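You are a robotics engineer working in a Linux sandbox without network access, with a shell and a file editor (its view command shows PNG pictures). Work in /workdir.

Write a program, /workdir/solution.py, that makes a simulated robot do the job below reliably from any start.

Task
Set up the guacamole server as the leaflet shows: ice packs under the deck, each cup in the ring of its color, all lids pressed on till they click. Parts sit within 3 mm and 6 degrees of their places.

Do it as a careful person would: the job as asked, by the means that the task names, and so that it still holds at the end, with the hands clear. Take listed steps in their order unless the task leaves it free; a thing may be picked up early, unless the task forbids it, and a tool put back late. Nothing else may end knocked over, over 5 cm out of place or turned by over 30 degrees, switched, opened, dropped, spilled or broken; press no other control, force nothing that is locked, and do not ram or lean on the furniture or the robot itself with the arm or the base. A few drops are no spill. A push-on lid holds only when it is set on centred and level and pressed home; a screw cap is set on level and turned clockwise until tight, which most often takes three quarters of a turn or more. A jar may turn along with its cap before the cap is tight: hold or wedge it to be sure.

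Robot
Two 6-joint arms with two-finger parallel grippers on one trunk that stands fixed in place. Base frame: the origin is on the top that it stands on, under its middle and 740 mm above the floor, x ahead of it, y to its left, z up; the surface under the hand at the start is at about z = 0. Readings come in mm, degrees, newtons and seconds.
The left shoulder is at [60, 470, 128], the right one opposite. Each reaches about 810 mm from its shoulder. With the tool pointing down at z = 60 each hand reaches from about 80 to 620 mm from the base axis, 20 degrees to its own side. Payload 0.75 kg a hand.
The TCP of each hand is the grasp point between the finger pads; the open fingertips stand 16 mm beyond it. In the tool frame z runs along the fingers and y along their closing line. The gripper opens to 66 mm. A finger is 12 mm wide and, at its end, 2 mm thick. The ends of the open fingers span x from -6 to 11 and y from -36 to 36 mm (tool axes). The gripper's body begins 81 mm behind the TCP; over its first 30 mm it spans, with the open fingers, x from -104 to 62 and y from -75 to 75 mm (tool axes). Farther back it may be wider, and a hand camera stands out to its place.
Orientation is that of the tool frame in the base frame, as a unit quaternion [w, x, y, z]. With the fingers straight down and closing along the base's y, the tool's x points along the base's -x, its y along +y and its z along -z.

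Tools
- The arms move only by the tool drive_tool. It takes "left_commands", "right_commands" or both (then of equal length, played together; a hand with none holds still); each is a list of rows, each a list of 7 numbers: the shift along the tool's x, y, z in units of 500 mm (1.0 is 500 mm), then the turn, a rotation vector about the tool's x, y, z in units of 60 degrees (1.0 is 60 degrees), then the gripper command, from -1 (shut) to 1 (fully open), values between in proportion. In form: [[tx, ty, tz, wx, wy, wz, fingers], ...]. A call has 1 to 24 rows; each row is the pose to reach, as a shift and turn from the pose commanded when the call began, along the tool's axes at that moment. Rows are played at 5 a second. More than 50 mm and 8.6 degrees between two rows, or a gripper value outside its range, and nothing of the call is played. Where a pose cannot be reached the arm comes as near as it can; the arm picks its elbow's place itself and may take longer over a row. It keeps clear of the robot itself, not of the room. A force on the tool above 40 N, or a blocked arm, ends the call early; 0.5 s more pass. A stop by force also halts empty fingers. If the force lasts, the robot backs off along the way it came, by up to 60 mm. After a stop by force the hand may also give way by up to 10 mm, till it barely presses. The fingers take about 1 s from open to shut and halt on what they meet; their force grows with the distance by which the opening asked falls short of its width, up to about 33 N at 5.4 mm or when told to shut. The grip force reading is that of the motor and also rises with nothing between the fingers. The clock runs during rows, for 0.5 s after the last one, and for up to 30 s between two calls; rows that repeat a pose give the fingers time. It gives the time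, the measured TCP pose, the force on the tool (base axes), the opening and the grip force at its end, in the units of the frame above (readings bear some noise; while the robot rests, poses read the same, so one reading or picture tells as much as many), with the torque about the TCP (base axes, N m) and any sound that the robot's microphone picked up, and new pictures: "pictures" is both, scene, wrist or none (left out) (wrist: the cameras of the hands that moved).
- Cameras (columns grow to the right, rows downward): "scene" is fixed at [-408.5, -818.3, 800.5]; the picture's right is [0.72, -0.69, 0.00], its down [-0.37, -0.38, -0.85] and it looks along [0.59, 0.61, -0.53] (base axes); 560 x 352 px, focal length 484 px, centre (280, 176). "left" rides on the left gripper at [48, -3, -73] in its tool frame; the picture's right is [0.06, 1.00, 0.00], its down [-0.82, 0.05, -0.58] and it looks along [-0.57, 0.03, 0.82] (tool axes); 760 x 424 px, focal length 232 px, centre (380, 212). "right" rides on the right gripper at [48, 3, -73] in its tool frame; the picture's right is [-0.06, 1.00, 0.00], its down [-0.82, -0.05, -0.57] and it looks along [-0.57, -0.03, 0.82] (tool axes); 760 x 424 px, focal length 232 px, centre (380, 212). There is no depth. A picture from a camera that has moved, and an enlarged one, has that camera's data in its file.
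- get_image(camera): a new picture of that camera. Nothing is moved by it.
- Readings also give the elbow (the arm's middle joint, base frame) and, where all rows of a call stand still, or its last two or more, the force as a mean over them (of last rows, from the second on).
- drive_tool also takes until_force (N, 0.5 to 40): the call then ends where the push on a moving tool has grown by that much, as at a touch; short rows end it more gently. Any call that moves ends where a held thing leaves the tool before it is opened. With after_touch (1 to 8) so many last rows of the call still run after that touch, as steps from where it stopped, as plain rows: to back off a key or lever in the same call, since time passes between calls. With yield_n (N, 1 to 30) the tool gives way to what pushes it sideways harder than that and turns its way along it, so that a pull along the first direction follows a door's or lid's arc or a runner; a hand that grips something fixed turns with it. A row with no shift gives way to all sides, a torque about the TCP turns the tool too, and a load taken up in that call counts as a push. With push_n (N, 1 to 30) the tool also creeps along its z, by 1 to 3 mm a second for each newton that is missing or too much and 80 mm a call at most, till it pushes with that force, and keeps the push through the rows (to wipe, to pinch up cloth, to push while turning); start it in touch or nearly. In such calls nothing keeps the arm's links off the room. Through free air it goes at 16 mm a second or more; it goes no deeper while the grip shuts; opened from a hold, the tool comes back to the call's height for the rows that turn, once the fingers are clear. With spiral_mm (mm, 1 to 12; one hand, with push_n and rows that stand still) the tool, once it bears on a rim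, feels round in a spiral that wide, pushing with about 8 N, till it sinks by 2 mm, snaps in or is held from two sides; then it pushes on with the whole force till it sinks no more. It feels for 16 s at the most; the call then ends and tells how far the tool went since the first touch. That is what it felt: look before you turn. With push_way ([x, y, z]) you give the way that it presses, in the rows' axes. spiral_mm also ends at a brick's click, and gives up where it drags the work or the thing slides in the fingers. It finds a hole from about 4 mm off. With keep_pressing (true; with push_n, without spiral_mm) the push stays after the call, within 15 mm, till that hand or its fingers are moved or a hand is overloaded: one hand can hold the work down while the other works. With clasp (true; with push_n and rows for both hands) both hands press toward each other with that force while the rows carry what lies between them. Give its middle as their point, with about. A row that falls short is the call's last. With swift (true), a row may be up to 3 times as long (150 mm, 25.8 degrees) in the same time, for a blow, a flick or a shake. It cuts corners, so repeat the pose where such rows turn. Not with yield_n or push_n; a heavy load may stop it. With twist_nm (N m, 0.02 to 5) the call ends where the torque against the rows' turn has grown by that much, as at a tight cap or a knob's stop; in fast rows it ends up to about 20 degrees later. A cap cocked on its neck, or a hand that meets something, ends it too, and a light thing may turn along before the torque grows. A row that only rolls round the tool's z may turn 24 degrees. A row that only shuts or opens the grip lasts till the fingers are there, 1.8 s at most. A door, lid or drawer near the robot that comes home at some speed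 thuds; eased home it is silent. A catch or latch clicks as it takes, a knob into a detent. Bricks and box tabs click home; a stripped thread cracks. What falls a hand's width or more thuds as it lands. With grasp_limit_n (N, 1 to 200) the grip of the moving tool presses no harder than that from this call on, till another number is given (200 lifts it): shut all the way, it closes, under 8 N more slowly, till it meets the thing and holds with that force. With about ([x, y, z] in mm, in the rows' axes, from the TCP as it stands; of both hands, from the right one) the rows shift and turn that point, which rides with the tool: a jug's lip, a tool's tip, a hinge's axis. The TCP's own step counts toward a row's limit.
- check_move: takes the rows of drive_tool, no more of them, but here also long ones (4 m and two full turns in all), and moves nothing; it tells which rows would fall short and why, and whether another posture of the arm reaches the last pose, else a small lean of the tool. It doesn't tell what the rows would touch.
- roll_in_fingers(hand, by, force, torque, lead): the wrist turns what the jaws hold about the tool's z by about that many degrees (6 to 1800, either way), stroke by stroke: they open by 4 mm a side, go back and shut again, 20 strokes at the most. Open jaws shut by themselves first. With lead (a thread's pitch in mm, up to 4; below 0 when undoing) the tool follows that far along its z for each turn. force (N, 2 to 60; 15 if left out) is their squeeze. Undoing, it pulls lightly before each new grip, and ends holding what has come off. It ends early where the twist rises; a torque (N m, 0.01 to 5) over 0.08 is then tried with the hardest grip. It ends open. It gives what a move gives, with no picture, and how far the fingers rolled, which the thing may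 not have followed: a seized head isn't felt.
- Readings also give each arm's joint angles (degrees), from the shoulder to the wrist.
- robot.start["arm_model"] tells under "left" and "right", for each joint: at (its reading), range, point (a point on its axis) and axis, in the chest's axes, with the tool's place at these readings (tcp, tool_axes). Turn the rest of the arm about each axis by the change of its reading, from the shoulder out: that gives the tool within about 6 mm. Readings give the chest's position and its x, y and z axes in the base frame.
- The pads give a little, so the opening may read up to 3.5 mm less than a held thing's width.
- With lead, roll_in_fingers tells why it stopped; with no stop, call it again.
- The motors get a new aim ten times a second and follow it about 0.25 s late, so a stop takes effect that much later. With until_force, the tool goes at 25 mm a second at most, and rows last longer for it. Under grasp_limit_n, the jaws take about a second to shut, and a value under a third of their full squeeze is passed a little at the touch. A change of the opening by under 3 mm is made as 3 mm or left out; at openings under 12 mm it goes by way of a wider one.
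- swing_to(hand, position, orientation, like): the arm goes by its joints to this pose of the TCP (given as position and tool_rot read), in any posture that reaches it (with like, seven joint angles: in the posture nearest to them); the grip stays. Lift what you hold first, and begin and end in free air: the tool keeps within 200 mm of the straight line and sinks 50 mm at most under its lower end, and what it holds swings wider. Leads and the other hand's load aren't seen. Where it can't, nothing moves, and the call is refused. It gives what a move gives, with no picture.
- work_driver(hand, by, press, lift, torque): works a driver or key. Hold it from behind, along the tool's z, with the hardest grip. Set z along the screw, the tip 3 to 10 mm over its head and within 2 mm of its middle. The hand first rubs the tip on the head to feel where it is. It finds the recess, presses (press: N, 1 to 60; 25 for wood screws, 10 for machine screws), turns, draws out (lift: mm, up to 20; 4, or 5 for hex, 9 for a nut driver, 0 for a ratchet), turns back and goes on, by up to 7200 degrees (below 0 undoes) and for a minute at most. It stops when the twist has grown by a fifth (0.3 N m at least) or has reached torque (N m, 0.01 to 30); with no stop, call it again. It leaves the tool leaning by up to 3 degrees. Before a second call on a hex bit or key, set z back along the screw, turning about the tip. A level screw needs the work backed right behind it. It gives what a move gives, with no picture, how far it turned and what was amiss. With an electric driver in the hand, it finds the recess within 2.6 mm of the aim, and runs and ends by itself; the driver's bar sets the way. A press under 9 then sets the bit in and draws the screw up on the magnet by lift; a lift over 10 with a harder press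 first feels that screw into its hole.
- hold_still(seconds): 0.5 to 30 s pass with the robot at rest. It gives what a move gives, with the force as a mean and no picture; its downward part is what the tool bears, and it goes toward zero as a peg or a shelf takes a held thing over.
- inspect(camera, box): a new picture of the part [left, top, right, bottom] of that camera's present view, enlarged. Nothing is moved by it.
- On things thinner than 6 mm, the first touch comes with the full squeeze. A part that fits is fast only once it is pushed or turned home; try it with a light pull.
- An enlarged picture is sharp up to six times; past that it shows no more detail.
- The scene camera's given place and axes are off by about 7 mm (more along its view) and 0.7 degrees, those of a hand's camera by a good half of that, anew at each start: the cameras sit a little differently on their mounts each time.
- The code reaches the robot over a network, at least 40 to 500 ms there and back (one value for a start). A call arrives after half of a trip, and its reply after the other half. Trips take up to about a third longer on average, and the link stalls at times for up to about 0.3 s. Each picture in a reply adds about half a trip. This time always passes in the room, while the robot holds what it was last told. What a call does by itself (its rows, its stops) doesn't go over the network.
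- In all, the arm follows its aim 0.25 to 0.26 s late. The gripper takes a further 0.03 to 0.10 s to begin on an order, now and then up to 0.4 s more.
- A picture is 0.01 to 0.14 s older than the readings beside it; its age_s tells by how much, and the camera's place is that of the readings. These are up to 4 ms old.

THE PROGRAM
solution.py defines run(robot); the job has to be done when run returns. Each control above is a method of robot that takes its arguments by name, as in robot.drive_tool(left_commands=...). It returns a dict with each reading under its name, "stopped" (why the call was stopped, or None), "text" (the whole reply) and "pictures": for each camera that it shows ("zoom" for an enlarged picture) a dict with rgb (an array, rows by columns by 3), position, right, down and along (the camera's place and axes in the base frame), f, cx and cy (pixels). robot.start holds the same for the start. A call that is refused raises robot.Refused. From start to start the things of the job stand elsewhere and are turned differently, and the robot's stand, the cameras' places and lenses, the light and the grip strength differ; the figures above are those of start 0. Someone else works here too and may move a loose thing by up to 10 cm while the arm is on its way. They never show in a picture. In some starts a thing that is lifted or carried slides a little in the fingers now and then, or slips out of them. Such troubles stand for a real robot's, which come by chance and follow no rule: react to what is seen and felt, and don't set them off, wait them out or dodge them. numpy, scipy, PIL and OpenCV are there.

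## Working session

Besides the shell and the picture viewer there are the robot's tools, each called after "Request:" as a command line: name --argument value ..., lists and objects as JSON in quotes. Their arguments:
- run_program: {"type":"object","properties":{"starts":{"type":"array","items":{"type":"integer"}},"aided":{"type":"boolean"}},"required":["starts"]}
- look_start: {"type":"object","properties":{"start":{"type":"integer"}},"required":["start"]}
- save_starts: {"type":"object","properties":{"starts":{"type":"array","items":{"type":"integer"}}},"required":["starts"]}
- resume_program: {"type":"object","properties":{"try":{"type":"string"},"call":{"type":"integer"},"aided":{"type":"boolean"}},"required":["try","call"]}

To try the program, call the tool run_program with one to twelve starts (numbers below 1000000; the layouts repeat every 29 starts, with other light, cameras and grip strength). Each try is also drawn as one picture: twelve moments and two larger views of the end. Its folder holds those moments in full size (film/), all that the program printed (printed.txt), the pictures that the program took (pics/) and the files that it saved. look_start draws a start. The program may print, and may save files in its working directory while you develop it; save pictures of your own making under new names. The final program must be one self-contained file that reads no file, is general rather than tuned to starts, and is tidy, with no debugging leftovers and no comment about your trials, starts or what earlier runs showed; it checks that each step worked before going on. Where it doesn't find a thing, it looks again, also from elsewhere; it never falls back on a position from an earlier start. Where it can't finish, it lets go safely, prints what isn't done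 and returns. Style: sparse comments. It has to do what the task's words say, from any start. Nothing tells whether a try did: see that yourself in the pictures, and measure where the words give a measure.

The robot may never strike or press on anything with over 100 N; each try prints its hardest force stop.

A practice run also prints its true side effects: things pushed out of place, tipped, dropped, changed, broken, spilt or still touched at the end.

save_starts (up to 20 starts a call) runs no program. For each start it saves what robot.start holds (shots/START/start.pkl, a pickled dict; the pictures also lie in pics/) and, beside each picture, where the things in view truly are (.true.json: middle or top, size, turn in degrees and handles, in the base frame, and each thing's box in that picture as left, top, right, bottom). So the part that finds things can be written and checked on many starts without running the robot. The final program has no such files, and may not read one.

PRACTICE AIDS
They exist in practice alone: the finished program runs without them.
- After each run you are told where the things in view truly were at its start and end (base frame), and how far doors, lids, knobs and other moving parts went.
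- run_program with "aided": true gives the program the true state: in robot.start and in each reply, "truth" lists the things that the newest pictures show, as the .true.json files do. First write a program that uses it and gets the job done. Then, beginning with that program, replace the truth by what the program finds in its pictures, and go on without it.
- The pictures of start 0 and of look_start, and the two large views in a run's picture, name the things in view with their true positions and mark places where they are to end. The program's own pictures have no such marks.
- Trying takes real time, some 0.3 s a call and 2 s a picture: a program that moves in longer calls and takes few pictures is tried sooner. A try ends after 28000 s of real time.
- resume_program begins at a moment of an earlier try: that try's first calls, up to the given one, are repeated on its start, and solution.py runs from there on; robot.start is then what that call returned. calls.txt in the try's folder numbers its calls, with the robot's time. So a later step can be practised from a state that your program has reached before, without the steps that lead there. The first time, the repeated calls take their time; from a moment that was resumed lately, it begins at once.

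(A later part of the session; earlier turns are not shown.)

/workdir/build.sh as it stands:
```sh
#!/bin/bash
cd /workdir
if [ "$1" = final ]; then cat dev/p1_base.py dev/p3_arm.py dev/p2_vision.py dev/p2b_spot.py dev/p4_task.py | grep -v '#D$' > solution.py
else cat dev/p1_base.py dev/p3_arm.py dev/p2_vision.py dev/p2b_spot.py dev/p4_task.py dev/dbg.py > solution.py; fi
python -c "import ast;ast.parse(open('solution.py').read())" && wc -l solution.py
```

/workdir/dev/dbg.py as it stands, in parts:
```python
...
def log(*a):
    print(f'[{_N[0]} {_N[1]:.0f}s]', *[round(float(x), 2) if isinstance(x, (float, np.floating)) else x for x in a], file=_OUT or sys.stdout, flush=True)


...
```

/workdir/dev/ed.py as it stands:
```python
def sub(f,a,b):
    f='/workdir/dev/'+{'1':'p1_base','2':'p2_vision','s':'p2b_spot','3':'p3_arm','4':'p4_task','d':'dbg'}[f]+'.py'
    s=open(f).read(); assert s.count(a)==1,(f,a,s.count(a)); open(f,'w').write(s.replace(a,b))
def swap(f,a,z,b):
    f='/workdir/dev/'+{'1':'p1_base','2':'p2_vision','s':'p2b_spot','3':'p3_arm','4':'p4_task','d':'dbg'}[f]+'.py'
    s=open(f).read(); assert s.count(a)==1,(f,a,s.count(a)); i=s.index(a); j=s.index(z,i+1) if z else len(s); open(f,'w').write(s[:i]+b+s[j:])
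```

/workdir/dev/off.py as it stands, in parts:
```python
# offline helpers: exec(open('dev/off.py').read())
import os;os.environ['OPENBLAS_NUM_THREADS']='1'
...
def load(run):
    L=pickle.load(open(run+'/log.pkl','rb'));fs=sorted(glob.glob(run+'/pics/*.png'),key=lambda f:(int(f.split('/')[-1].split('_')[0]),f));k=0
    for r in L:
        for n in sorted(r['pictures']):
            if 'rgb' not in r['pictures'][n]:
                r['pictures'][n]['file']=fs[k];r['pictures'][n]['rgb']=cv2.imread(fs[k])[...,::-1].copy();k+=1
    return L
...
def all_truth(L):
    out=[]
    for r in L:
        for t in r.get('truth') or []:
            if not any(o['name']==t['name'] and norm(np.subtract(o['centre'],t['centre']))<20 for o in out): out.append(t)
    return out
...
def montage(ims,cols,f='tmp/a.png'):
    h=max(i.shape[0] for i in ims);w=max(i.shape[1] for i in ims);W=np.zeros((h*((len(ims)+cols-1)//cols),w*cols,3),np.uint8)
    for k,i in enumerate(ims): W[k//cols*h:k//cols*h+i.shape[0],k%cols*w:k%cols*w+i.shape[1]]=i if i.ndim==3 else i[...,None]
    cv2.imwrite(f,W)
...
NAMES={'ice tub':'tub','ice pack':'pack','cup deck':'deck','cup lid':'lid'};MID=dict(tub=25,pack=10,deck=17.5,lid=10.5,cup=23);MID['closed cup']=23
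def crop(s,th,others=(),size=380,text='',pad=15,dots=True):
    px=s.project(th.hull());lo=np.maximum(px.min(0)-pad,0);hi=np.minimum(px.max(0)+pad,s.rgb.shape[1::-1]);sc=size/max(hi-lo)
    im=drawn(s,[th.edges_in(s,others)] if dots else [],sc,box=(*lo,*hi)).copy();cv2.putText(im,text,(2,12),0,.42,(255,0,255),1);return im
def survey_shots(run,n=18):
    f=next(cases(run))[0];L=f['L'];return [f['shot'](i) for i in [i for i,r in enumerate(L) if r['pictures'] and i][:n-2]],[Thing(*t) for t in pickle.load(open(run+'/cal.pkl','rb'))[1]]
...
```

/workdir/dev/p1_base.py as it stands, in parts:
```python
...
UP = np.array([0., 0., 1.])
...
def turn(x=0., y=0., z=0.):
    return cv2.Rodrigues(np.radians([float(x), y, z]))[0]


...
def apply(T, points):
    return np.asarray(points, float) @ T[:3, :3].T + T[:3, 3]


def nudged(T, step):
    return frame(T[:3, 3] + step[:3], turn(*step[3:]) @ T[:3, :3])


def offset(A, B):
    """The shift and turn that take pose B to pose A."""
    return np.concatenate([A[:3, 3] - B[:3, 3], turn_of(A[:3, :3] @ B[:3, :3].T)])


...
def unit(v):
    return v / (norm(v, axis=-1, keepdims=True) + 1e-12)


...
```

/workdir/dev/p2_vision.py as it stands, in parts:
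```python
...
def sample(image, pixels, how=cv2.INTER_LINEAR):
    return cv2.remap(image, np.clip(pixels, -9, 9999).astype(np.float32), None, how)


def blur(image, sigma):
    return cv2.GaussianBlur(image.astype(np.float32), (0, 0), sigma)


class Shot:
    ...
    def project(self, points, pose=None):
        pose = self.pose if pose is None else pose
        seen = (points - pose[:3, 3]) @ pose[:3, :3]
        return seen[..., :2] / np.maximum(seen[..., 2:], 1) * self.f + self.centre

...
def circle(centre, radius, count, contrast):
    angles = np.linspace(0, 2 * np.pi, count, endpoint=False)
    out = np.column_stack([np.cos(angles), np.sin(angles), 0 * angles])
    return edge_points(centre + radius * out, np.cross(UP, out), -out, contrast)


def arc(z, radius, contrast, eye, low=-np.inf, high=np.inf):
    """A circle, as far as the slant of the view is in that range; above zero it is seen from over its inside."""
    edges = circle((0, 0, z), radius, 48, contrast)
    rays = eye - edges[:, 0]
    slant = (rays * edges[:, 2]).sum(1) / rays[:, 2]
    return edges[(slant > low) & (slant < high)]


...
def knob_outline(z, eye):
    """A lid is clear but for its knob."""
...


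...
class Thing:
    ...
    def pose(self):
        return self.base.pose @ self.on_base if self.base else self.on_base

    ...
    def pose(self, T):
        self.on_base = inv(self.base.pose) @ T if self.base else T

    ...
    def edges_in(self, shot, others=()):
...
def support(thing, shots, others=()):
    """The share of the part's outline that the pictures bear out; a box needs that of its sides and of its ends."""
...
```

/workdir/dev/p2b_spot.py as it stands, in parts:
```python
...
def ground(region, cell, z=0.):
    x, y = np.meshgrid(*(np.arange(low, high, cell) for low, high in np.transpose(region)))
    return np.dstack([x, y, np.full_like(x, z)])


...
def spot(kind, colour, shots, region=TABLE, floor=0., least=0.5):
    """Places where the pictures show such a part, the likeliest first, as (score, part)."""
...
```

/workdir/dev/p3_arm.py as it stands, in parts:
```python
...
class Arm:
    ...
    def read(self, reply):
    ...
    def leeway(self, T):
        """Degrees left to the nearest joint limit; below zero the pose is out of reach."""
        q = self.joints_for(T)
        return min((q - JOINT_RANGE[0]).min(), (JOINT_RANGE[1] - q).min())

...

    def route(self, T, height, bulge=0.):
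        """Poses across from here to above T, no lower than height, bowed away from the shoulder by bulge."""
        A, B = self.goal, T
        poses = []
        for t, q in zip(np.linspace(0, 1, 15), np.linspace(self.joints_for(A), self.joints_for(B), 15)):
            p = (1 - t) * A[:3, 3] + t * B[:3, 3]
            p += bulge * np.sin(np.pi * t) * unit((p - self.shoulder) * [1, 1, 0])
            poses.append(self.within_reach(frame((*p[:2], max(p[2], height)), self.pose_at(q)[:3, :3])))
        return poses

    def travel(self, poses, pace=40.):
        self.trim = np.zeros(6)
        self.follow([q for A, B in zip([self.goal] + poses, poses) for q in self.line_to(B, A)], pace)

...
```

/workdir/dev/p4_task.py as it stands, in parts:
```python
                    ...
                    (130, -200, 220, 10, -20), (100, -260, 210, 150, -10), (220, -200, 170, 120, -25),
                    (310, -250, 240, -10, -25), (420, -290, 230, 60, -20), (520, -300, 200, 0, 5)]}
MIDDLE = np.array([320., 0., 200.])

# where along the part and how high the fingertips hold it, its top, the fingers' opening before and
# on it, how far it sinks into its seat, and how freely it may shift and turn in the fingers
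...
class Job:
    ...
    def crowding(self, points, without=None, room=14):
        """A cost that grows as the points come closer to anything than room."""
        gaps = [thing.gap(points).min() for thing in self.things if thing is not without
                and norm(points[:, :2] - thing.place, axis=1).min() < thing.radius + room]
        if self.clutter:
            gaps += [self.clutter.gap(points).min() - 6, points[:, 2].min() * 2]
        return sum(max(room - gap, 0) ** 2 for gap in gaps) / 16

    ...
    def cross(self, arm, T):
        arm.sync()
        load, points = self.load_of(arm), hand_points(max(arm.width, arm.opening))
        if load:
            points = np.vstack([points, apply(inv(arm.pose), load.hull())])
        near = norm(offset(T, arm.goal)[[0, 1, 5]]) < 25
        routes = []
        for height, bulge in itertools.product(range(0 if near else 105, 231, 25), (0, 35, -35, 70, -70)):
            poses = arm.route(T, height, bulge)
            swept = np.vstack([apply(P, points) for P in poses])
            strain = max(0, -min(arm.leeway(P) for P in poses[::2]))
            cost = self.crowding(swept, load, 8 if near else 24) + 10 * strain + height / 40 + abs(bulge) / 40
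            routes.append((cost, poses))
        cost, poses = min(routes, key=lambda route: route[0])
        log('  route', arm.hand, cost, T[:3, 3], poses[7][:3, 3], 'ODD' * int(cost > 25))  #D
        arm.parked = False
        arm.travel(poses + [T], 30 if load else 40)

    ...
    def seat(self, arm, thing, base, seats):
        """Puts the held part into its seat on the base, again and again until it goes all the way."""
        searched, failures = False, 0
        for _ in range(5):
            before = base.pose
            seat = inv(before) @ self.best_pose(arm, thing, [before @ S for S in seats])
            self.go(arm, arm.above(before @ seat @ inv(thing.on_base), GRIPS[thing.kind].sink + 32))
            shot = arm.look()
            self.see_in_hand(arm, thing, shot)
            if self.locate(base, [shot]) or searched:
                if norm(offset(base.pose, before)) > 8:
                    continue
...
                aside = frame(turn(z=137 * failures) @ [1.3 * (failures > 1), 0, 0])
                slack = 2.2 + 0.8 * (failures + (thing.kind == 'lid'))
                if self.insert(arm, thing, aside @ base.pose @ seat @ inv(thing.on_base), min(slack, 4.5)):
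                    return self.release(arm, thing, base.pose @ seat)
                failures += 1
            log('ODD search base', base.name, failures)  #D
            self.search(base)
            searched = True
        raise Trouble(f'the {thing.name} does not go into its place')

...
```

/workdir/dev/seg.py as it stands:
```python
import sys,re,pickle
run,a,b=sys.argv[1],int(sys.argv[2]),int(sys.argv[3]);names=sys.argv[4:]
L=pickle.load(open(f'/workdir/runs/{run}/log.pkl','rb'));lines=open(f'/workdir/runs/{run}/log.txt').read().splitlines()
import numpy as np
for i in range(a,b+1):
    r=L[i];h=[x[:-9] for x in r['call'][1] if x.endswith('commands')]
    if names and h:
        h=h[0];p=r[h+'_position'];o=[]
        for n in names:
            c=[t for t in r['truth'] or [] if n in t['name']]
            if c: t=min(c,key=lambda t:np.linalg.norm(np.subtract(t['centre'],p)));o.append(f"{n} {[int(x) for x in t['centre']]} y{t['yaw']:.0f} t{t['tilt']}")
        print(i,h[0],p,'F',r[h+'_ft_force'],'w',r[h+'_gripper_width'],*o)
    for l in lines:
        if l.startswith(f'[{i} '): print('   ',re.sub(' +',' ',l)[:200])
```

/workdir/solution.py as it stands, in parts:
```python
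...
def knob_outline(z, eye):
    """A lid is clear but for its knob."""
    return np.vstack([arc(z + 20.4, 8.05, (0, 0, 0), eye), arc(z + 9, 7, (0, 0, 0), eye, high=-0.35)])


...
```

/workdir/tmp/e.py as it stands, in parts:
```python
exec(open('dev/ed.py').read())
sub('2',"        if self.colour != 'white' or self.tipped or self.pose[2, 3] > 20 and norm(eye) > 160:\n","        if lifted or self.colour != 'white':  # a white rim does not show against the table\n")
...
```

```bash
cd /workdir && python - <<'E'
exec(open('dev/ed.py').read())
sub('2','''    return np.vstack([arc(z + 20.4, 8.05, (0, 0, 0), eye), arc(z + 9, 7, (0, 0, 0), eye, high=-0.35)])''',
'''    foot = arc(z + 9, 7, (0, 0, 0), eye, high=-0.12 if norm(eye - z * UP) < 125 else -0.35)
    return np.vstack([arc(z + 20.4, 8.05, (0, 0, 0), eye), foot])''')
sub('4','''                if norm(offset(base.pose, before)) > 8:
                    continue
''','''                if norm(offset(base.pose, before)) > 8:
                    continue
                if thing.kind == 'pack':  # it hides most of the tub, so the earlier views count for more
                    base.pose = nudged(before, 0.3 * offset(base.pose, before))
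''')
sub('4','''        searched, failures = False, 0
        for _ in range(6):''','''        searched, failures = False, 0
        for _ in range(5):''')
E
grep -E "ODD|plan|survey" runs/042_start56/log.txt | sed 's/  */ /g' | cut -c1-900; cat runs/042_start56/printed.txt
```

```text
[46 100s] ODD missing ['red cup']
[100 250s] survey err [1.1 1.3 0.9 1.6 1.7 1.2 2.5 0.6 1.8 1.4 0.6 0.7 1.1 1.1]
[100 250s] survey [('tub', [186.0, 19.0], 0.58), ('deck', [117.0, 256.0], 0.9), ('pack', [396.0, 60.0], 0.93), ('pack', [352.0, 291.0], 0.99), ('lid', [-19.0, -262.0], 0.94), ('lid', [171.0, -293.0], 0.9), ('lid', [559.0, -439.0], 0.84), ('lid', [400.0, -79.0], 0.84), ('lid', [99.0, -123.0], 0.87), ('purple cup', [449.0, -342.0], 0.89), ('green cup', [255.0, -127.0], 0.79), ('white cup', [324.0, -253.0], 0.86), ('yellow cup', [424.0, -230.0], 0.64), ('red cup', [334.0, -441.0], 0.77)]
[100 250s] plan pack [395.61 60.1 ] direct 7.33 best 7.33 left 0.0 False
[119 288s] rub [ 0.06 1.11 -2.71] [ 6.2 -13.4 2.3] ODD
[125 298s] plan pack [352.28 290.7 ] direct 13.02 best 13.02 left 10.0 False
[136 318s] route left 33.38 [131.06 21.61 66.45] [243.02 155.43 105. ] ODD
[146 336s] route left 35.84 [168.54 17.69 148.52] [149.27 18.76 105. ] ODD
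[148 340s] plan deck [117.18 255.69] direct 0.69 best 0.69 left 0.0 False
[167 373s] rub [-0.15 0.69 -3.02] [ 4.8 -12.7 3.6] ODD
[178 388s] plan purple cup [ 449.46 -342.47] direct 9.43 best 9.43 right 10.0 False
[203 437s] plan red cup [ 334.03 -440.93] direct 8.22 best 8.22 right 10.0 False
[227 482s] plan green cup [ 254.89 -127.49] direct 9.06 best 9.06 right 0.0 False
[251 527s] plan white cup [ 323.51 -252.55] direct 8.36 best 8.36 right 0.0 False
[275 572s] plan yellow cup [ 423.78 -230.44] direct 8.7 best 8.7 right 10.0 False
[301 619s] plan lid [ 99.08 -122.99] direct 4.87 best 4.87 right 0.0 False
[312 638s] route right 105.48 [115.49 55.67 134.83] [115.23 36.48 130. ] ODD
[334 674s] plan lid [400. -79.21] direct 5.74 best 5.74 right 10.0 False
[366 728s] plan lid [ -19.45 -262.34] direct 7.72 best 7.72 right 10.0 False
[377 748s] route right 49.76 [111.57 -20.97 136.15] [ 50.66 -210.82 105. ] ODD
[401 787s] plan lid [ 171.16 -292.76] direct 4.54 best 4.54 right 0.0 False
[435 842s] plan lid [ 559.24 -439.23] direct 4.61 best 4.61 right 0.0 False
The server is set up.
```

```bash
cd /workdir && cat dev/p2b_spot.py
```

```text
# ---------------------------------------------------------------- finding

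ROOM = np.array([[-150., -800.], [760., 800.]])
TABLE = np.array([[-60., -540.], [690., 660.]])
SYMMETRY = {'tub': 180, 'pack': 180, 'deck': 360}
PARTS = [('tub', None, 1), ('deck', None, 1), ('pack', None, 2), ('lid', None, 5)] + [('cup', c, 1) for c in RINGS]


def pattern(kind, colour):
    """Bands around a box: colour, whether it belongs there, height, middle, half size, from, to."""
    o = (0, 0)
    if kind == 'tub':
        return [('brown', 1, 50, o, (115, 83), -20, 0), ('brown', 0, 50, o, (115, 83), 2, 22)]
    if kind == 'pack':
        return [('blue', 1, 17, o, (26, 65), -30, 0), ('blue', 0, 17, o, (26, 65), 2, 14)]
    if kind == 'deck':
        return [(c, 1, 12, RINGS[c], o, 25.5, 32.5) for c in RINGS] + [('dark', 1, 12, (0, -30), (36, 50), -24, 0)]
    if kind == 'ring':
        return [(colour, 1, 12, o, o, 26, 32), (colour, 0, 12, o, o, 0, 21), ('dark', 1, 12, o, o, 34, 39)]
    if kind == 'lid':
        return [('edge', 1, 20, o, o, 6.5, 9.5), ('even', 1, 9, o, o, 17, 26), ('edge', 1, 5, o, o, 30.5, 34),
                ('even', 1, 5, o, o, 39, 46)]
    if kind in ('blob', 'closed cup'):
        name = colour.replace('white', 'pale')
        return [(name, 1, 28, o, o, 0, 18), (name, 1, 28, o, o, 18, 29), (name, 0, 28, o, o, 34, 48)]
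    if colour == 'white':
        return [('cream', 1, 43, o, o, 0, 23), ('cream', 0, 43, o, o, 29, 40), ('grey', 1, 43, o, o, 34, 46)]
    return [(colour, 1, 45, o, o, 0, 20), (colour, 1, 45, o, o, 20, 28), (colour, 0, 45, o, o, 30, 42)]


def ground(region, cell, z=0.):
    x, y = np.meshgrid(*(np.arange(low, high, cell) for low, high in np.transpose(region)))
    return np.dstack([x, y, np.full_like(x, z)])


def from_above(shots, colour, points):
    """How much of the colour the pictures show at these points; steep, near views count most."""
    total, weights = 0.25e-3, 1e-3
    for shot in shots:
        pixels, rays = shot.project(points), shot.pose[:3, 3] - points
        weight = sample(shot.free, pixels, cv2.INTER_NEAREST) * np.maximum(unit(rays)[..., 2] - 0.4, 0) ** 2
        total = total + weight * sample(shot.colours[colour].astype(np.float32), pixels)
        weights = weights + weight
    return (total / weights).astype(np.float32), np.float32(1e-3 / weights)


def spot(kind, colour, shots, region=TABLE, floor=0., least=0.5):
    """Places where the pictures show such a part, the likeliest first, as (score, part)."""
    cell = 2.5 if kind not in SYMMETRY else 4.
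    span = np.ceil((RADII[kind] + 25) / cell) * cell
    region = region + np.array([[-span], [span]])
    bands, views = pattern(kind, colour), {}
    for name, _, z, *_ in bands:
        if (name, z) not in views:
            views[name, z] = from_above(shots, name, ground(region, cell, floor + z))
    yaws = np.arange(0, SYMMETRY.get(kind, 1), 3 if len(shots) > 1 or kind == 'deck' else 5)
    scores = []
    for yaw in yaws:
        around, score = (ground([[-span] * 2, [span + 1] * 2], cell) @ turn(z=yaw))[..., :2], 1
        for name, wanted, z, middle, half, start, end in bands:
            beyond = abs(around - middle) - half
            distance = norm(np.maximum(beyond, 0), axis=2) + np.minimum(beyond.max(2), 0)
            kernel = np.float32((distance >= start) & (distance <= end))
            share, unseen = views[name, z]
            match = cv2.filter2D(share if wanted else 1 - share - 0.25 * unseen, -1, kernel / kernel.sum())
            score = score * np.maximum(match, 0.05)
        scores.append(score)
    best, score = np.argmax(scores, axis=0), np.max(scores, axis=0) ** (1.5 / len(bands))
    points, found = ground(region, cell, floor), []
    score *= ((points[..., :2] > region[0] + span) & (points[..., :2] < region[1] - span)).all(2)
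    while score.max() > least and len(found) < 12:
        at = np.unravel_index(score.argmax(), score.shape)
        found.append((score[at], Thing(kind, flat(*points[at], yaws[best[at]]), colour)))
        score[norm(points - points[at], axis=2) < RADII[kind] + 20] = 0
    return found


def tipped_toward(heading, tilt):
    return turn(z=heading) @ turn(y=tilt)


def fallen_poses(cup, shots, others):
    """The poses near its own that fit a cup best when it may lie anyhow."""
    region = cup.place + [[-50], [50]]
    blobs = [blob for floor in range(0, 81, 10) for blob in spot('blob', cup.colour, shots, region, floor, 0.3)]
    middles, tries = [], []
    for _, blob in sorted(blobs, key=lambda blob: -blob[0]):
        middle = apply(blob.pose, 28 * UP)
        if all(norm(middle - other) > 30 for other in middles):
            middles.append(middle)
    for middle, tilt in itertools.product(middles[:3], (0, 22, 45, 70, 95, 180)):
        for heading in np.linspace(0, 360, int(1.5 + 13 * np.sin(np.radians(tilt))), endpoint=False):
            cup.pose = frame(middle, tipped_toward(heading, tilt)) @ frame(-27 * UP)
            tries.append((fit(cup, shots, (8, 8, 8, 8, 8, 8), others, frame(middle), (12, 9, 6, 4, 2)), cup.pose))
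    log('fallen', [(round(s, 2), b.pose[:3, 3]) for s, b in blobs][:8], [(round(s, 2), apply(T, 23 * UP).round(), round(tilt_of(T)), round(bearing(T[:3, 2]))) for s, T in sorted(tries, key=lambda pair: -pair[0])[:8]])  #D
    return [T for _, T in sorted(tries, key=lambda pair: -pair[0])[:2]]


def rough_calibration(arms, shots):
    """Fits the arms' errors so that the pictures agree on where the small parts are."""
    sightings = []
    for kind, colour in [p[:2] for p in PARTS[2:]] + [('ring', c) for c in RINGS if c != 'white']:
        height = pattern(kind, colour)[0][2]
        for shot in shots:
            near = np.clip(shot.pose[:2, 3] + [[-380], [380]], *TABLE)
            for _, thing in spot(kind, colour, [shot], near, least=0.62):
                sightings.append((thing, shot, height, apply(inv(shot.pose), np.append(thing.place, height))))

    def measure(shot, mark):
        rows, misses = [np.zeros((0, 6))], [np.zeros(0)]
        for _, seen_in, height, ray in groups[mark]:
            if seen_in is shot:
                point = np.append(mark.place, height)
                miss = shot.project(ray, frame()) - shot.project(point)
                rates = (shot.project(point + 0.01 * np.eye(3)) - shot.project(point)).T * 100
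                weight = 0.5 / np.sqrt(1 + (norm(miss) * 6 / gate) ** 2)
                rows.append(weight * np.hstack([rates, np.radians(np.cross(point - shot.pose[:3, 3], rates))]))
                misses.append(weight * miss)
        return np.vstack(rows), np.concatenate(misses)

    for gate in (50, 40, 30, 20, 12):
        for thing, shot, height, ray in sightings:
            way = shot.pose[:3, :3] @ ray
            thing.pose = flat(*(shot.pose[:2, 3] + way[:2] * (height - shot.pose[2, 3]) / way[2]))
        close = np.array([[a.name == b.name and norm(a.place - b.place) < gate for a, *_ in sightings]
                          for b, *_ in sightings])
        groups = {}
        while len(close) and close.sum(1).max() > 1:
            members = np.flatnonzero(close[close.sum(1).argmax()])
            mark = Thing('ring', flat(*np.mean([sightings[k][0].place for k in members], axis=0)))
            groups[mark] = [sightings[k] for k in members]
            close[members], close[:, members] = False, False
        for _ in range(3 if groups else 0):
            adjust(arms, shots, list(groups), measure)
    log('sightings', len(sightings), [(g[0][0].name, len(g)) for g in groups.values()])  #D


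def fine_calibration(arms, shots, things):
    for reach in (8, 8, 6, 6, 4, 4, 3, 2, 2):
        adjust(arms, shots, things,
               lambda shot, thing: equations(shot, thing.edges_in(shot, things), reach, shot.pose[:3, 3]))


class Clutter:
    """The room taken by all that is neither bare table nor a part of the job."""

    def __init__(self, shots, things):
        points = ground(ROOM, 10, 8)
        blocked, views = np.zeros((2, *points.shape[:2]))
        for shot in shots:
            tint = norm(blur(np.log(shot.balanced + 0.05), 2.5) @ (np.eye(3) - 1 / 3), axis=2)
            bare, usable = np.uint8(shot.colours['plain'] & (tint < 0.03)), cv2.erode(shot.free, np.ones((7, 7)))
            for thing in things:
                corners = np.clip(shot.project(thing.hull(9)), -3000, 3000)
                cv2.fillConvexPoly(usable, cv2.convexHull(np.int32(corners)), 0)
            bare = cv2.morphologyEx(bare | 1 - usable, cv2.MORPH_OPEN, np.ones((13, 13)))
            pixels = shot.project(points)
            seen = sample(usable, pixels, cv2.INTER_NEAREST) * unit(shot.pose[:3, 3] - points)[..., 2]
            views += seen
            blocked += seen * (1 - sample(bare, pixels, cv2.INTER_NEAREST))
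        taken = ndimage.binary_opening(blocked > 0.62 * views, np.ones((2, 2)))
        wide = ndimage.binary_opening(ndimage.binary_closing(taken, np.ones((4, 1))), np.ones((16, 1)))
        leaflets = np.maximum.accumulate(wide & (points[..., 0] > 470), axis=1)
        apart = np.min([thing.gap(points) for thing in things], axis=0)  # the parts shade and hide the table near them
        taken = ndimage.binary_opening(taken & (apart > 42) | (views == 0) & (apart > 90), np.ones((2, 2)))
        heights = np.maximum(92 * (taken & ~leaflets), np.minimum(20 * np.cumsum(leaflets, axis=1), 270))
        heights[norm(points[..., :2], axis=2) < 48] = 400
        for shoulder in SHOULDERS.values():
            out = norm(points[..., :2] - shoulder[:2], axis=2)
            heights[out < 125] = np.where(out < 65, 200, 25 * taken)[out < 125]
        solid = np.arange(0, 400, 10)[:, None, None] < heights
        self.heights = heights  #D
        self.gaps = 10 * np.where(solid, 0.5 - ndimage.distance_transform_edt(solid),
                                  ndimage.distance_transform_edt(~solid) - 0.5)

    def gap(self, points):
        cells = (points - np.append(ROOM[0], 0)) / 10
        return ndimage.map_coordinates(self.gaps, cells.T[::-1], order=1, mode='nearest')
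```

```bash
cd /workdir && grep TEXT runs/042_start56/log.txt | cut -c1-160 | head -20; ls runs/042_start56 runs/042_start56/film; python dev/seg.py 042_start56 311 316 lid | cut -c1-170
```

```text
[328 666s]   TEXT heard: snap
[360 719s]   TEXT heard: snap
[395 777s]   TEXT heard: snap
[429 834s]   TEXT heard: snap
[462 891s]   TEXT heard: snap
runs/042_start56:
cal.pkl
calls.txt
film
film.png
fits.pkl
log.pkl
log.txt
pics
printed.txt
solution.py

runs/042_start56/film:
00_0s.png
01_39s.png
02_61s.png
03_100s.png
04_170s.png
05_216s.png
06_304s.png
07_377s.png
08_520s.png
09_717s.png
10_797s.png
11_915s.png
311 r [102.2, -117.8, 57.9] F [0.1, 0.5, -6.2] w 14.3 lid [102, -126, 46] y-3 t1
    [311 637s] TRUE in hand lid [ 2.2 -0.2 17.2] tilt 1 [102.0, -126.0, 46.0] w 14.3
312 r [102.4, -118.0, 58.7] F [0.4, 2.1, -6.0] w 14.3 lid [102, -126, 47] y-3 t1
    [312 638s] in hand lid 0.86 [-0.2 -0.3 0.1 -0. 0.1 -0. ] err [ 0.2 0.7 -0.6] tilt 1 0.5
    [312 638s] route right 105.48 [115.49 55.67 134.83] [115.23 36.48 130. ] ODD
313 r [118.3, 61.6, 125.8] F [1.4, 17.7, 1.3] w 14.3 lid [119, 54, 115] y-23 t4
314 r [118.2, 61.3, 126.2] F [2.2, 17.6, 1.4] w 14.3 lid [119, 54, 115] y-23 t4
    [314 643s] in hand lid 0.93 [ 0. 0.1 -0.1 0. -0. 0. ] err [ 0.3 0.9 -0.4] tilt 4 3.7
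    [314 643s] locate deck 0.95 [-0.2 0.3 0.3 0. 0. -0.2] err [-0.9 -0.6 -0.5] tilt 0 0.1
315 r [117.8, 61.6, 116.1] F [-1.3, -11.1, -2.5] w 14.3 lid [119, 54, 106] y-24 t3
    [315 645s] miss 26 [-0.66 -0.2 -0.1 -0.03 0.04 0.12] [ -1.3 -11.1 -2.5]
316 r [117.6, 61.6, 108.1] F [-1.3, -13.2, -2.3] w 14.3 lid [118, 54, 97] y-24 t2
    [316 647s] miss 18 [-0.31 0.22 -0.17 0.09 -0.07 0.13] [ -1.3 -13.2 -2.3]
```

View /workdir/runs/042_start56/film/09_717s.png

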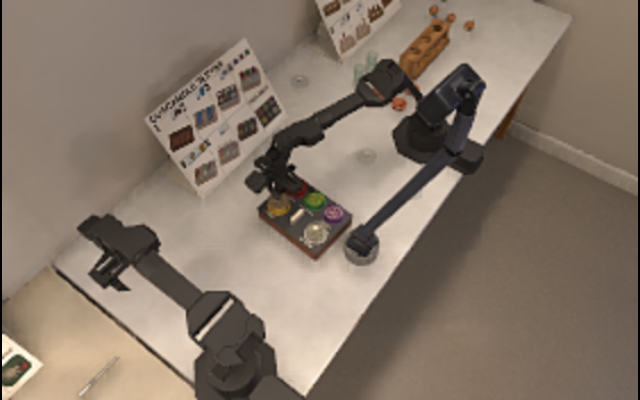

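```bash
cd /workdir && python - <<'E'
exec(open('dev/ed.py').read())
sub('3','''    def route(self, T, height, bulge=0.):
        """Poses across from here to above T, no lower than height, bowed away from the shoulder by bulge."""''',
'''    def route(self, T, height, bulge):
        """Poses across from here to above T, no lower than height and bowed by the vector bulge."""''')
sub('3','''            p = (1 - t) * A[:3, 3] + t * B[:3, 3]
            p += bulge * np.sin(np.pi * t) * unit((p - self.shoulder) * [1, 1, 0])
''','''            p = (1 - t) * A[:3, 3] + t * B[:3, 3] + np.sin(np.pi * t) * bulge
''')
swap('4','''        routes = []
''','''        log('  route',''','''        least, best = np.inf, None
        for height, bulge in itertools.product(range(0 if near else 105, 231, 25), BULGES):
            cost = (height + norm(bulge)) / 40
            if cost < least:
                poses = arm.route(T, height, bulge)
                cost += self.crowding(np.vstack([apply(P, points) for P in poses]), load, 8 if near else 24)
                cost += 10 * max(0, -min(arm.leeway(P) for P in poses[::2]))
                if cost < least:
                    least, best = cost, poses
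''')
sub('4','''        log('  route', arm.hand, cost, T[:3, 3], poses[7][:3, 3], 'ODD' * int(cost > 25))  #D''','''        log('  route', arm.hand, least, T[:3, 3], best[7][:3, 3], 'ODD' * int(least > 25))  #D''')
sub('4','arm.travel(poses + [T], 30','arm.travel(best + [T], 30')
sub('4','''MIDDLE = np.array([320., 0., 200.])
''','''MIDDLE = np.array([320., 0., 200.])
BULGES = [0 * UP] + [turn(z=heading) @ [size, 0, 0] for size in (35, 70) for heading in range(0, 360, 60)]
''')
E
sed -n '/def cross/,/def park/p' dev/p4_task.py; ./build.sh; grep -n "fresh" dev/p4_task.py
```

```text
    def cross(self, arm, T):
        arm.sync()
        load, points = self.load_of(arm), hand_points(max(arm.width, arm.opening))
        if load:
            points = np.vstack([points, apply(inv(arm.pose), load.hull())])
        near = norm(offset(T, arm.goal)[[0, 1, 5]]) < 25
        least, best = np.inf, None
        for height, bulge in itertools.product(range(0 if near else 105, 231, 25), BULGES):
            cost = (height + norm(bulge)) / 40
            if cost < least:
                poses = arm.route(T, height, bulge)
                cost += self.crowding(np.vstack([apply(P, points) for P in poses]), load, 8 if near else 24)
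                cost += 10 * max(0, -min(arm.leeway(P) for P in poses[::2]))
                if cost < least:
                    least, best = cost, poses
        log('  route', arm.hand, least, T[:3, 3], best[7][:3, 3], 'ODD' * int(least > 25))  #D
        arm.parked = False
        arm.travel(best + [T], 30 if load else 40)

    def park(self, arm):
1560 solution.py
147:            fresh = self.sweep(twist)
148:            shots += fresh
151:            self.collect(fresh if twist else shots, least)
153:            self.things = [thing for thing in self.things if support(thing, fresh, self.things) > 0.4]
```

```bash
cd /workdir && rm -f tmp/a.png && cat > tmp/u7.py <<'E'
exec(open('dev/off.py').read())
shots,things=survey_shots('runs/042_start56',20)
th=[t for t in things if t.colour=='red'][0]
L=pickle.load(open('runs/042_start56/log.pkl','rb'))
print({tuple(t['centre']) for r in L[:100] for t in r['truth'] or [] if t['name']=='red cup'})
print([(round(s,2),t.place) for s,t in spot('cup','red',shots,least=.4)],support(th,shots,things))
print([(t.name,round(support(t,shots,things),2)) for t in things])
ims=[crop(s,th,things,300,f'{s.i} {support(th,[s],things):.2f}') for s in shots if len(th.edges_in(s,things))>5]
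montage(ims,4)
E
python tmp/u7.py
```

```text
{(335.0, -442.0, 23.0)}
[] 0.2857142857142857
[('tub', 0.57), ('deck', 0.91), ('pack', 1.0), ('pack', 0.99), ('lid', 0.99), ('lid', 0.88), ('lid', 0.82), ('lid', 0.89), ('lid', 0.86), ('purple cup', 0.89), ('green cup', 0.78), ('white cup', 0.87), ('yellow cup', 0.64), ('red cup', 0.29)]Traceback (most recent call last):
  File "/workdir/tmp/u7.py", line 9, in <module>
    montage(ims,4)
    ~~~~~~~^^^^^^^
  File "<string>", line 50, in montage
ValueError: max() iterable argument is empty
```

View /workdir/tmp/a.png

```text
The path /workdir/tmp/a.png does not exist. Please provide a valid path.
```

```bash
cd /workdir && cat > tmp/u8.py <<'E'
exec(open('dev/off.py').read())
shots,things=survey_shots('runs/042_start56',20)
P=[]
for run in sorted(glob.glob('runs/0[1-4]*')):
    try: L=pickle.load(open(run+'/log.pkl','rb'))
    except Exception: continue
    if L[0].get('time_s',1)>0: continue
    P+=[(t['name'],*t['centre'][:2]) for t in all_truth(L[:45]) if t['name'].endswith(' cup') or t['name'] in NAMES]
P=sorted(set(P));pickle.dump(P,open('tmp/places.pkl','wb'))
R=np.array([[-80,-560],[700,680]]);ims=[]
for z,names in((45,' cup'),(12,' lid')):
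    pts=ground(R,2,z);n=0
    for s in shots:
        v=(sample(s.free,s.project(pts),cv2.INTER_NEAREST)>0)&(unit(s.pose[:3,3]-pts)[...,2]>.58)
        n=n+np.clip(blur(v,9)*2-1,0,1)
    im=cv2.cvtColor(np.uint8(np.clip(n*80,0,255)),cv2.COLOR_GRAY2BGR)
    for name,x,y in P:
        if name.endswith(names): cv2.circle(im,tuple(int(v) for v in (np.array([x,y])-R[0])/2),3,(0,0,255),-1)
    ims.append(im)
montage(ims,2)
E
python tmp/u8.py
```

```text
(no output)
```

View /workdir/tmp/a.png

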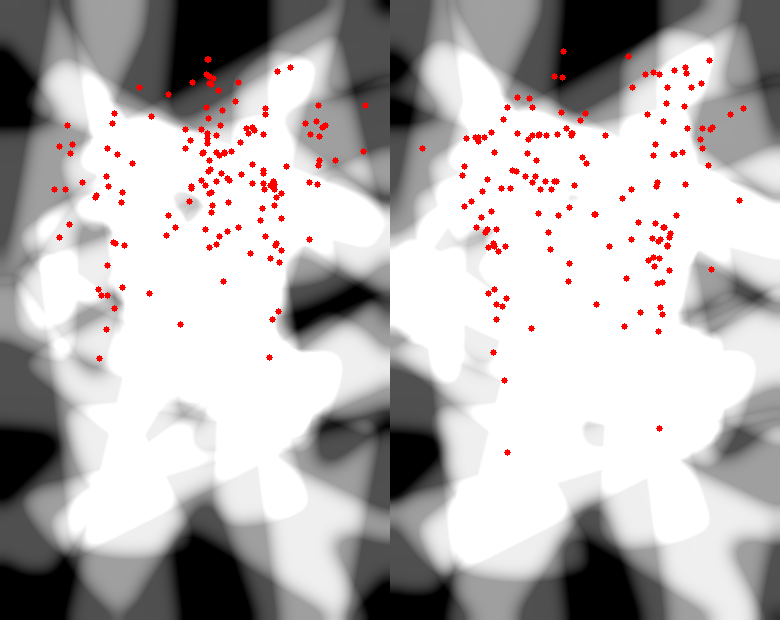

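```bash
cd /workdir && python - <<'E'
exec(open('dev/ed.py').read())
sub('4','''(420, -290, 230, 60, -20), (520, -300, 200, 0, 5)]}''','''(420, -290, 230, 60, -20), (520, -300, 200, 0, 5),
                    (290, -420, 220, 0, -5)]}''')
sub('4','''support(thing, fresh, self.things) > 0.4]''','''support(thing, fresh, self.things) > 0.7 * least]''')
E
./build.sh
```

```text
1561 solution.py
```

Request:
run_program --starts '[55,56,25,60,61,62]' --aided true

```text
start 55: the program ran to its end; ended at 845 s after 477 calls; force stops 0; side effects: none; picture: runs/043_start55/film.png
truly, at the start (base frame, mm): ice tub middle [318.0, -50.0, 25.0], turned -92.0 degrees; ice pack middle [514.0, 312.0, 10.0], turned -49.0 degrees; ice pack middle [480.0, 74.0, 10.0], turned -9.0 degrees; cup deck middle [237.0, 236.0, 18.0], turned -78.0 degrees; green cup middle [356.0, -380.0, 23.0], turned -154.0 degrees; red cup middle [472.0, -165.0, 23.0], turned -142.0 degrees; purple cup middle [471.0, -70.0, 23.0], turned 37.0 degrees; yellow cup middle [500.0, -425.0, 23.0], turned -75.0 degrees; white cup middle [358.0, -250.0, 23.0], turned -66.0 degrees; cup lid middle [92.0, -105.0, 11.0], turned -117.0 degrees; cup lid middle [204.0, -289.0, 11.0], turned -90.0 degrees; cup lid middle [248.0, -407.0, 11.0], turned -106.0 degrees; cup lid middle [561.0, -301.0, 11.0], turned -109.0 degrees; cup lid middle [129.0, 19.0, 11.0], turned 73.0 degrees; guacamole server leaflet middle [636.0, -17.0, 133.0], turned -89.0 degrees; tall glass middle [427.0, -498.0, 45.0], turned -90.0 degrees
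truly, at the end (base frame, mm): ice tub middle [318.0, -50.0, 25.0], turned -92.0 degrees; cup deck middle [318.0, -50.0, 61.0], turned -92.0 degrees; green cup middle [363.0, -51.0, 51.0], turned -141.0 degrees; red cup middle [365.0, 20.0, 51.0], turned -144.0 degrees; purple cup middle [362.0, -123.0, 51.0], turned 36.0 degrees; yellow cup middle [286.0, 24.0, 51.0], turned -29.0 degrees; white cup middle [282.0, -121.0, 51.0], turned -66.0 degrees; cup lid middle [365.0, 20.0, 78.0], turned -148.0 degrees; cup lid middle [363.0, -51.0, 78.0], turned -77.0 degrees; cup lid middle [282.0, -121.0, 78.0], turned -138.0 degrees; cup lid middle [362.0, -123.0, 78.0], turned 22.0 degrees; cup lid middle [286.0, 24.0, 78.0], turned 26.0 degrees; pit collar middle [342.0, -493.0, 12.0], turned -90.0 degrees; pit collar middle [254.0, -493.0, 12.0], turned -90.0 degrees; tall glass middle [342.0, -580.0, 45.0], turned -90.0 degrees; tall glass middle [427.0, -498.0, 45.0], turned -90.0 degrees
The server is set up.

start 56: the program ran to its end; ended at 926 s after 476 calls; force stops 0; side effects: none; picture: runs/043_start56/film.png
truly, at the start (base frame, mm): ice tub middle [188.0, 16.0, 25.0], turned -5.0 degrees; ice pack middle [356.0, 287.0, 10.0], turned 63.0 degrees; ice pack middle [398.0, 57.0, 10.0], turned 28.0 degrees; cup deck middle [121.0, 253.0, 18.0], turned -152.0 degrees; green cup middle [257.0, -130.0, 23.0], turned -101.0 degrees; red cup middle [335.0, -442.0, 23.0], turned 117.0 degrees; purple cup middle [450.0, -344.0, 23.0], turned 66.0 degrees; yellow cup middle [425.0, -232.0, 23.0], turned -123.0 degrees; white cup middle [325.0, -254.0, 23.0], turned -48.0 degrees; cup lid middle [103.0, -125.0, 11.0], turned -3.0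 degrees; cup lid middle [174.0, -294.0, 11.0], turned -107.0 degrees; cup lid middle [559.0, -440.0, 11.0], turned 146.0 degrees; cup lid middle [402.0, -82.0, 11.0], turned 26.0 degrees; tall glass middle [377.0, -548.0, 45.0], turned -90.0 degrees; pit collar middle [292.0, -543.0, 12.0], turned -90.0 degrees; tall glass middle [377.0, -630.0, 45.0], turned -90.0 degrees
truly, at the end (base frame, mm): ice tub middle [188.0, 16.0, 25.0], turned -5.0 degrees; ice pack middle [134.0, 22.0, 16.0], turned -5.0 degrees; ice pack middle [243.0, 13.0, 16.0], turned -5.0 degrees; cup deck middle [188.0, 17.0, 61.0], turned 175.0 degrees; green cup middle [184.0, -29.0, 51.0], turned -28.0 degrees; red cup middle [255.0, -35.0, 51.0], turned 141.0 degrees; purple cup middle [113.0, -24.0, 51.0], turned 92.0 degrees; yellow cup middle [263.0, 43.0, 51.0], turned -37.0 degrees; white cup middle [118.0, 56.0, 51.0], turned -51.0 degrees; cup lid middle [118.0, 56.0, 78.0], turned -22.0 degrees; cup lid middle [113.0, -24.0, 78.0], turned 105.0 degrees; cup lid middle [184.0, -29.0, 78.0], turned -83.0 degrees; cup lid middle [255.0, -35.0, 78.0], turned -161.0 degrees; cup lid middle [263.0, 43.0, 78.0], turned 51.0 degrees; tall glass middle [377.0, -548.0, 45.0], turned -90.0 degrees; pit collar middle [292.0, -543.0, 12.0], turned -90.0 degrees
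The server is set up.

start 25: the program ran to its end; ended at 768 s after 429 calls; force stops 0; side effects: none; picture: runs/043_start25/film.png
truly, at the start (base frame, mm): ice tub middle [309.0, -13.0, 25.0], turned -93.0 degrees; ice pack middle [389.0, 186.0, 10.0], turned 132.0 degrees; ice pack middle [126.0, 56.0, 10.0], turned 153.0 degrees; cup deck middle [175.0, 261.0, 18.0], turned -174.0 degrees; green cup middle [337.0, -218.0, 23.0], turned -87.0 degrees; red cup middle [556.0, -349.0, 23.0], turned -136.0 degrees; purple cup middle [447.0, -292.0, 23.0], turned -90.0 degrees; yellow cup middle [468.0, -193.0, 23.0], turned -15.0 degrees; white cup middle [65.0, -271.0, 23.0], turned -117.0 degrees; cup lid middle [115.0, -102.0, 11.0], turned 73.0 degrees; cup lid middle [196.0, -281.0, 11.0], turned -78.0 degrees; cup lid middle [300.0, -319.0, 11.0], turned -122.0 degrees; cup lid middle [403.0, -385.0, 11.0], turned -76.0 degrees; cup lid middle [459.0, -44.0, 11.0], turned -156.0 degrees; tall glass middle [427.0, -498.0, 45.0], turned -90.0 degrees; pit collar middle [342.0, -493.0, 12.0], turned -90.0 degrees
truly, at the end (base frame, mm): ice tub middle [309.0, -13.0, 25.0], turned -93.0 degrees; cup deck middle [310.0, -12.0, 61.0], turned -93.0 degrees; green cup middle [356.0, -14.0, 51.0], turned -73.0 degrees; red cup middle [358.0, 58.0, 51.0], turned -123.0 degrees; purple cup middle [352.0, -87.0, 51.0], turned -79.0 degrees; yellow cup middle [280.0, 60.0, 51.0], turned 14.0 degrees; white cup middle [273.0, -84.0, 51.0], turned -164.0 degrees; cup lid middle [358.0, 58.0, 78.0], turned 101.0 degrees; cup lid middle [273.0, -84.0, 78.0], turned -80.0 degrees; cup lid middle [356.0, -14.0, 78.0], turned -94.0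 degrees; cup lid middle [352.0, -87.0, 78.0], turned -33.0 degrees; cup lid middle [280.0, 60.0, 78.0], turned -143.0 degrees; tall glass middle [342.0, -580.0, 45.0], turned -90.0 degrees; pit collar middle [254.0, -493.0, 12.0], turned -90.0 degrees; pit collar middle [342.0, -493.0, 12.0], turned -90.0 degrees; tall glass middle [427.0, -498.0, 45.0], turned -90.0 degrees
The server is set up.

start 60: the program ran to its end; ended at 772 s after 457 calls; force stops 0; side effects: none; picture: runs/043_start60/film.png
truly, at the start (base frame, mm): ice tub middle [316.0, 89.0, 25.0], turned -86.0 degrees; ice pack middle [454.0, 384.0, 10.0], turned -13.0 degrees; ice pack middle [463.0, 205.0, 10.0], turned 0.0 degrees; cup deck middle [258.0, 377.0, 18.0], turned 64.0 degrees; green cup middle [271.0, -106.0, 23.0], turned 90.0 degrees; red cup middle [353.0, -256.0, 23.0], turned -92.0 degrees; purple cup middle [483.0, -123.0, 23.0], turned -76.0 degrees; yellow cup middle [147.0, -76.0, 23.0], turned 112.0 degrees; white cup middle [375.0, -98.0, 23.0], turned -173.0 degrees; cup lid middle [152.0, 37.0, 11.0], turned -64.0 degrees; cup lid middle [160.0, -183.0, 11.0], turned 169.0 degrees; cup lid middle [91.0, -286.0, 11.0], turned 97.0 degrees; cup lid middle [618.0, -160.0, 11.0], turned -21.0 degrees; cup lid middle [460.0, 55.0, 11.0], turned 91.0 degrees; guacamole server leaflet middle [628.0, 150.0, 133.0], turned -85.0 degrees; pit collar middle [342.0, -393.0, 12.0], turned -90.0 degrees
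truly, at the end (base frame, mm): ice tub middle [317.0, 89.0, 25.0], turned -88.0 degrees; cup deck middle [317.0, 89.0, 61.0], turned -88.0 degrees; green cup middle [363.0, 91.0, 51.0], turned 108.0 degrees; red cup middle [359.0, 163.0, 51.0], turned 14.0 degrees; purple cup middle [365.0, 18.0, 51.0], turned -73.0 degrees; yellow cup middle [281.0, 160.0, 51.0], turned 143.0 degrees; white cup middle [287.0, 16.0, 51.0], turned -156.0 degrees; cup lid middle [281.0, 160.0, 78.0], turned -47.0 degrees; cup lid middle [363.0, 91.0, 78.0], turned -174.0 degrees; cup lid middle [287.0, 16.0, 78.0], turned 84.0 degrees; cup lid middle [365.0, 18.0, 78.0], turned 11.0 degrees; cup lid middle [359.0, 163.0, 78.0], turned 63.0 degrees; tall glass middle [342.0, -480.0, 45.0], turned -90.0 degrees; pit collar middle [254.0, -480.0, 12.0], turned -90.0 degrees; tall glass middle [427.0, -480.0, 45.0], turned -90.0 degrees; pit collar middle [342.0, -393.0, 12.0], turned -90.0 degrees
The server is set up.

start 61: the program ran to its end; ended at 805 s after 465 calls; force stops 0; side effects: none; picture: runs/043_start61/film.png
truly, at the start (base frame, mm): ice tub middle [307.0, -20.0, 25.0], turned -90.0 degrees; ice pack middle [490.0, 252.0, 10.0], turned -117.0 degrees; ice pack middle [460.0, 34.0, 10.0], turned 165.0 degrees; cup deck middle [193.0, 263.0, 18.0], turned -115.0 degrees; green cup middle [364.0, -340.0, 23.0], turned 13.0 degrees; red cup middle [257.0, -371.0, 23.0], turned 4.0 degrees; purple cup middle [446.0, -193.0, 23.0], turned -127.0 degrees; yellow cup middle [571.0, -309.0, 23.0], turned -15.0 degrees; white cup middle [162.0, -156.0, 23.0], turned -53.0 degrees; cup lid middle [117.0, 26.0, 11.0], turned 109.0 degrees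; cup lid middle [194.0, -253.0, 11.0], turned -90.0 degrees; cup lid middle [97.0, -286.0, 11.0], turned 10.0 degrees; cup lid middle [472.0, -353.0, 11.0], turned -133.0 degrees; cup lid middle [313.0, -234.0, 11.0], turned -2.0 degrees; guacamole server leaflet middle [623.0, -37.0, 133.0], turned -89.0 degrees; tall glass middle [427.0, -498.0, 45.0], turned -90.0 degrees
truly, at the end (base frame, mm): ice tub middle [307.0, -20.0, 25.0], turned -90.0 degrees; cup deck middle [308.0, -19.0, 61.0], turned -90.0 degrees; green cup middle [353.0, -20.0, 51.0], turned 42.0 degrees; red cup middle [354.0, 52.0, 51.0], turned 4.0 degrees; purple cup middle [355.0, -91.0, 51.0], turned -125.0 degrees; yellow cup middle [275.0, 53.0, 51.0], turned -39.0 degrees; white cup middle [274.0, -92.0, 51.0], turned -70.0 degrees; cup lid middle [354.0, 52.0, 78.0], turned 63.0 degrees; cup lid middle [353.0, -20.0, 78.0], turned -89.0 degrees; cup lid middle [274.0, -92.0, 78.0], turned -4.0 degrees; cup lid middle [355.0, -91.0, 78.0], turned -88.0 degrees; cup lid middle [275.0, 53.0, 78.0], turned 12.0 degrees; tall glass middle [342.0, -580.0, 45.0], turned -90.0 degrees; pit collar middle [342.0, -493.0, 12.0], turned -90.0 degrees; pit collar middle [254.0, -493.0, 12.0], turned -90.0 degrees; tall glass middle [427.0, -498.0, 45.0], turned -90.0 degrees
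The server is set up.

start 62: the program ran to its end; ended at 893 s after 468 calls; force stops 0; side effects: none; picture: runs/043_start62/film.png
truly, at the start (base frame, mm): ice tub middle [307.0, 30.0, 25.0], turned -90.0 degrees; ice pack middle [510.0, 400.0, 10.0], turned -177.0 degrees; ice pack middle [452.0, 188.0, 10.0], turned 0.0 degrees; cup deck middle [250.0, 341.0, 18.0], turned 74.0 degrees; green cup middle [134.0, 31.0, 23.0], turned 112.0 degrees; red cup middle [333.0, -346.0, 23.0], turned 30.0 degrees; purple cup middle [164.0, -175.0, 23.0], turned -155.0 degrees; yellow cup middle [441.0, -120.0, 23.0], turned -96.0 degrees; white cup middle [327.0, -255.0, 23.0], turned -70.0 degrees; cup lid middle [278.0, -146.0, 11.0], turned -73.0 degrees; cup lid middle [122.0, -295.0, 11.0], turned 164.0 degrees; cup lid middle [544.0, -264.0, 11.0], turned -87.0 degrees; cup lid middle [447.0, -249.0, 11.0], turned -41.0 degrees; cup lid middle [455.0, 7.0, 11.0], turned 122.0 degrees; tall glass middle [427.0, -448.0, 45.0], turned -90.0 degrees; pit collar middle [342.0, -443.0, 12.0], turned -90.0 degrees
truly, at the end (base frame, mm): ice tub middle [307.0, 30.0, 25.0], turned -90.0 degrees; cup deck middle [306.0, 29.0, 61.0], turned -90.0 degrees; green cup middle [352.0, 29.0, 51.0], turned 70.0 degrees; red cup middle [351.0, 102.0, 51.0], turned -150.0 degrees; purple cup middle [352.0, -43.0, 51.0], turned 172.0 degrees; yellow cup middle [273.0, 102.0, 51.0], turned -89.0 degrees; white cup middle [274.0, -43.0, 51.0], turned -53.0 degrees; cup lid middle [273.0, 102.0, 78.0], turned -56.0 degrees; cup lid middle [274.0, -43.0, 78.0], turned 150.0 degrees; cup lid middle [352.0, -43.0, 78.0], turned -129.0 degrees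; cup lid middle [352.0, 29.0, 78.0], turned -10.0 degrees; cup lid middle [351.0, 102.0, 78.0], turned 108.0 degrees; tall glass middle [342.0, -530.0, 45.0], turned -90.0 degrees; pit collar middle [254.0, -443.0, 12.0], turned -90.0 degrees; pit collar middle [342.0, -443.0, 12.0], turned -90.0 degrees; tall glass middle [427.0, -448.0, 45.0], turned -90.0 degrees
The server is set up.
```

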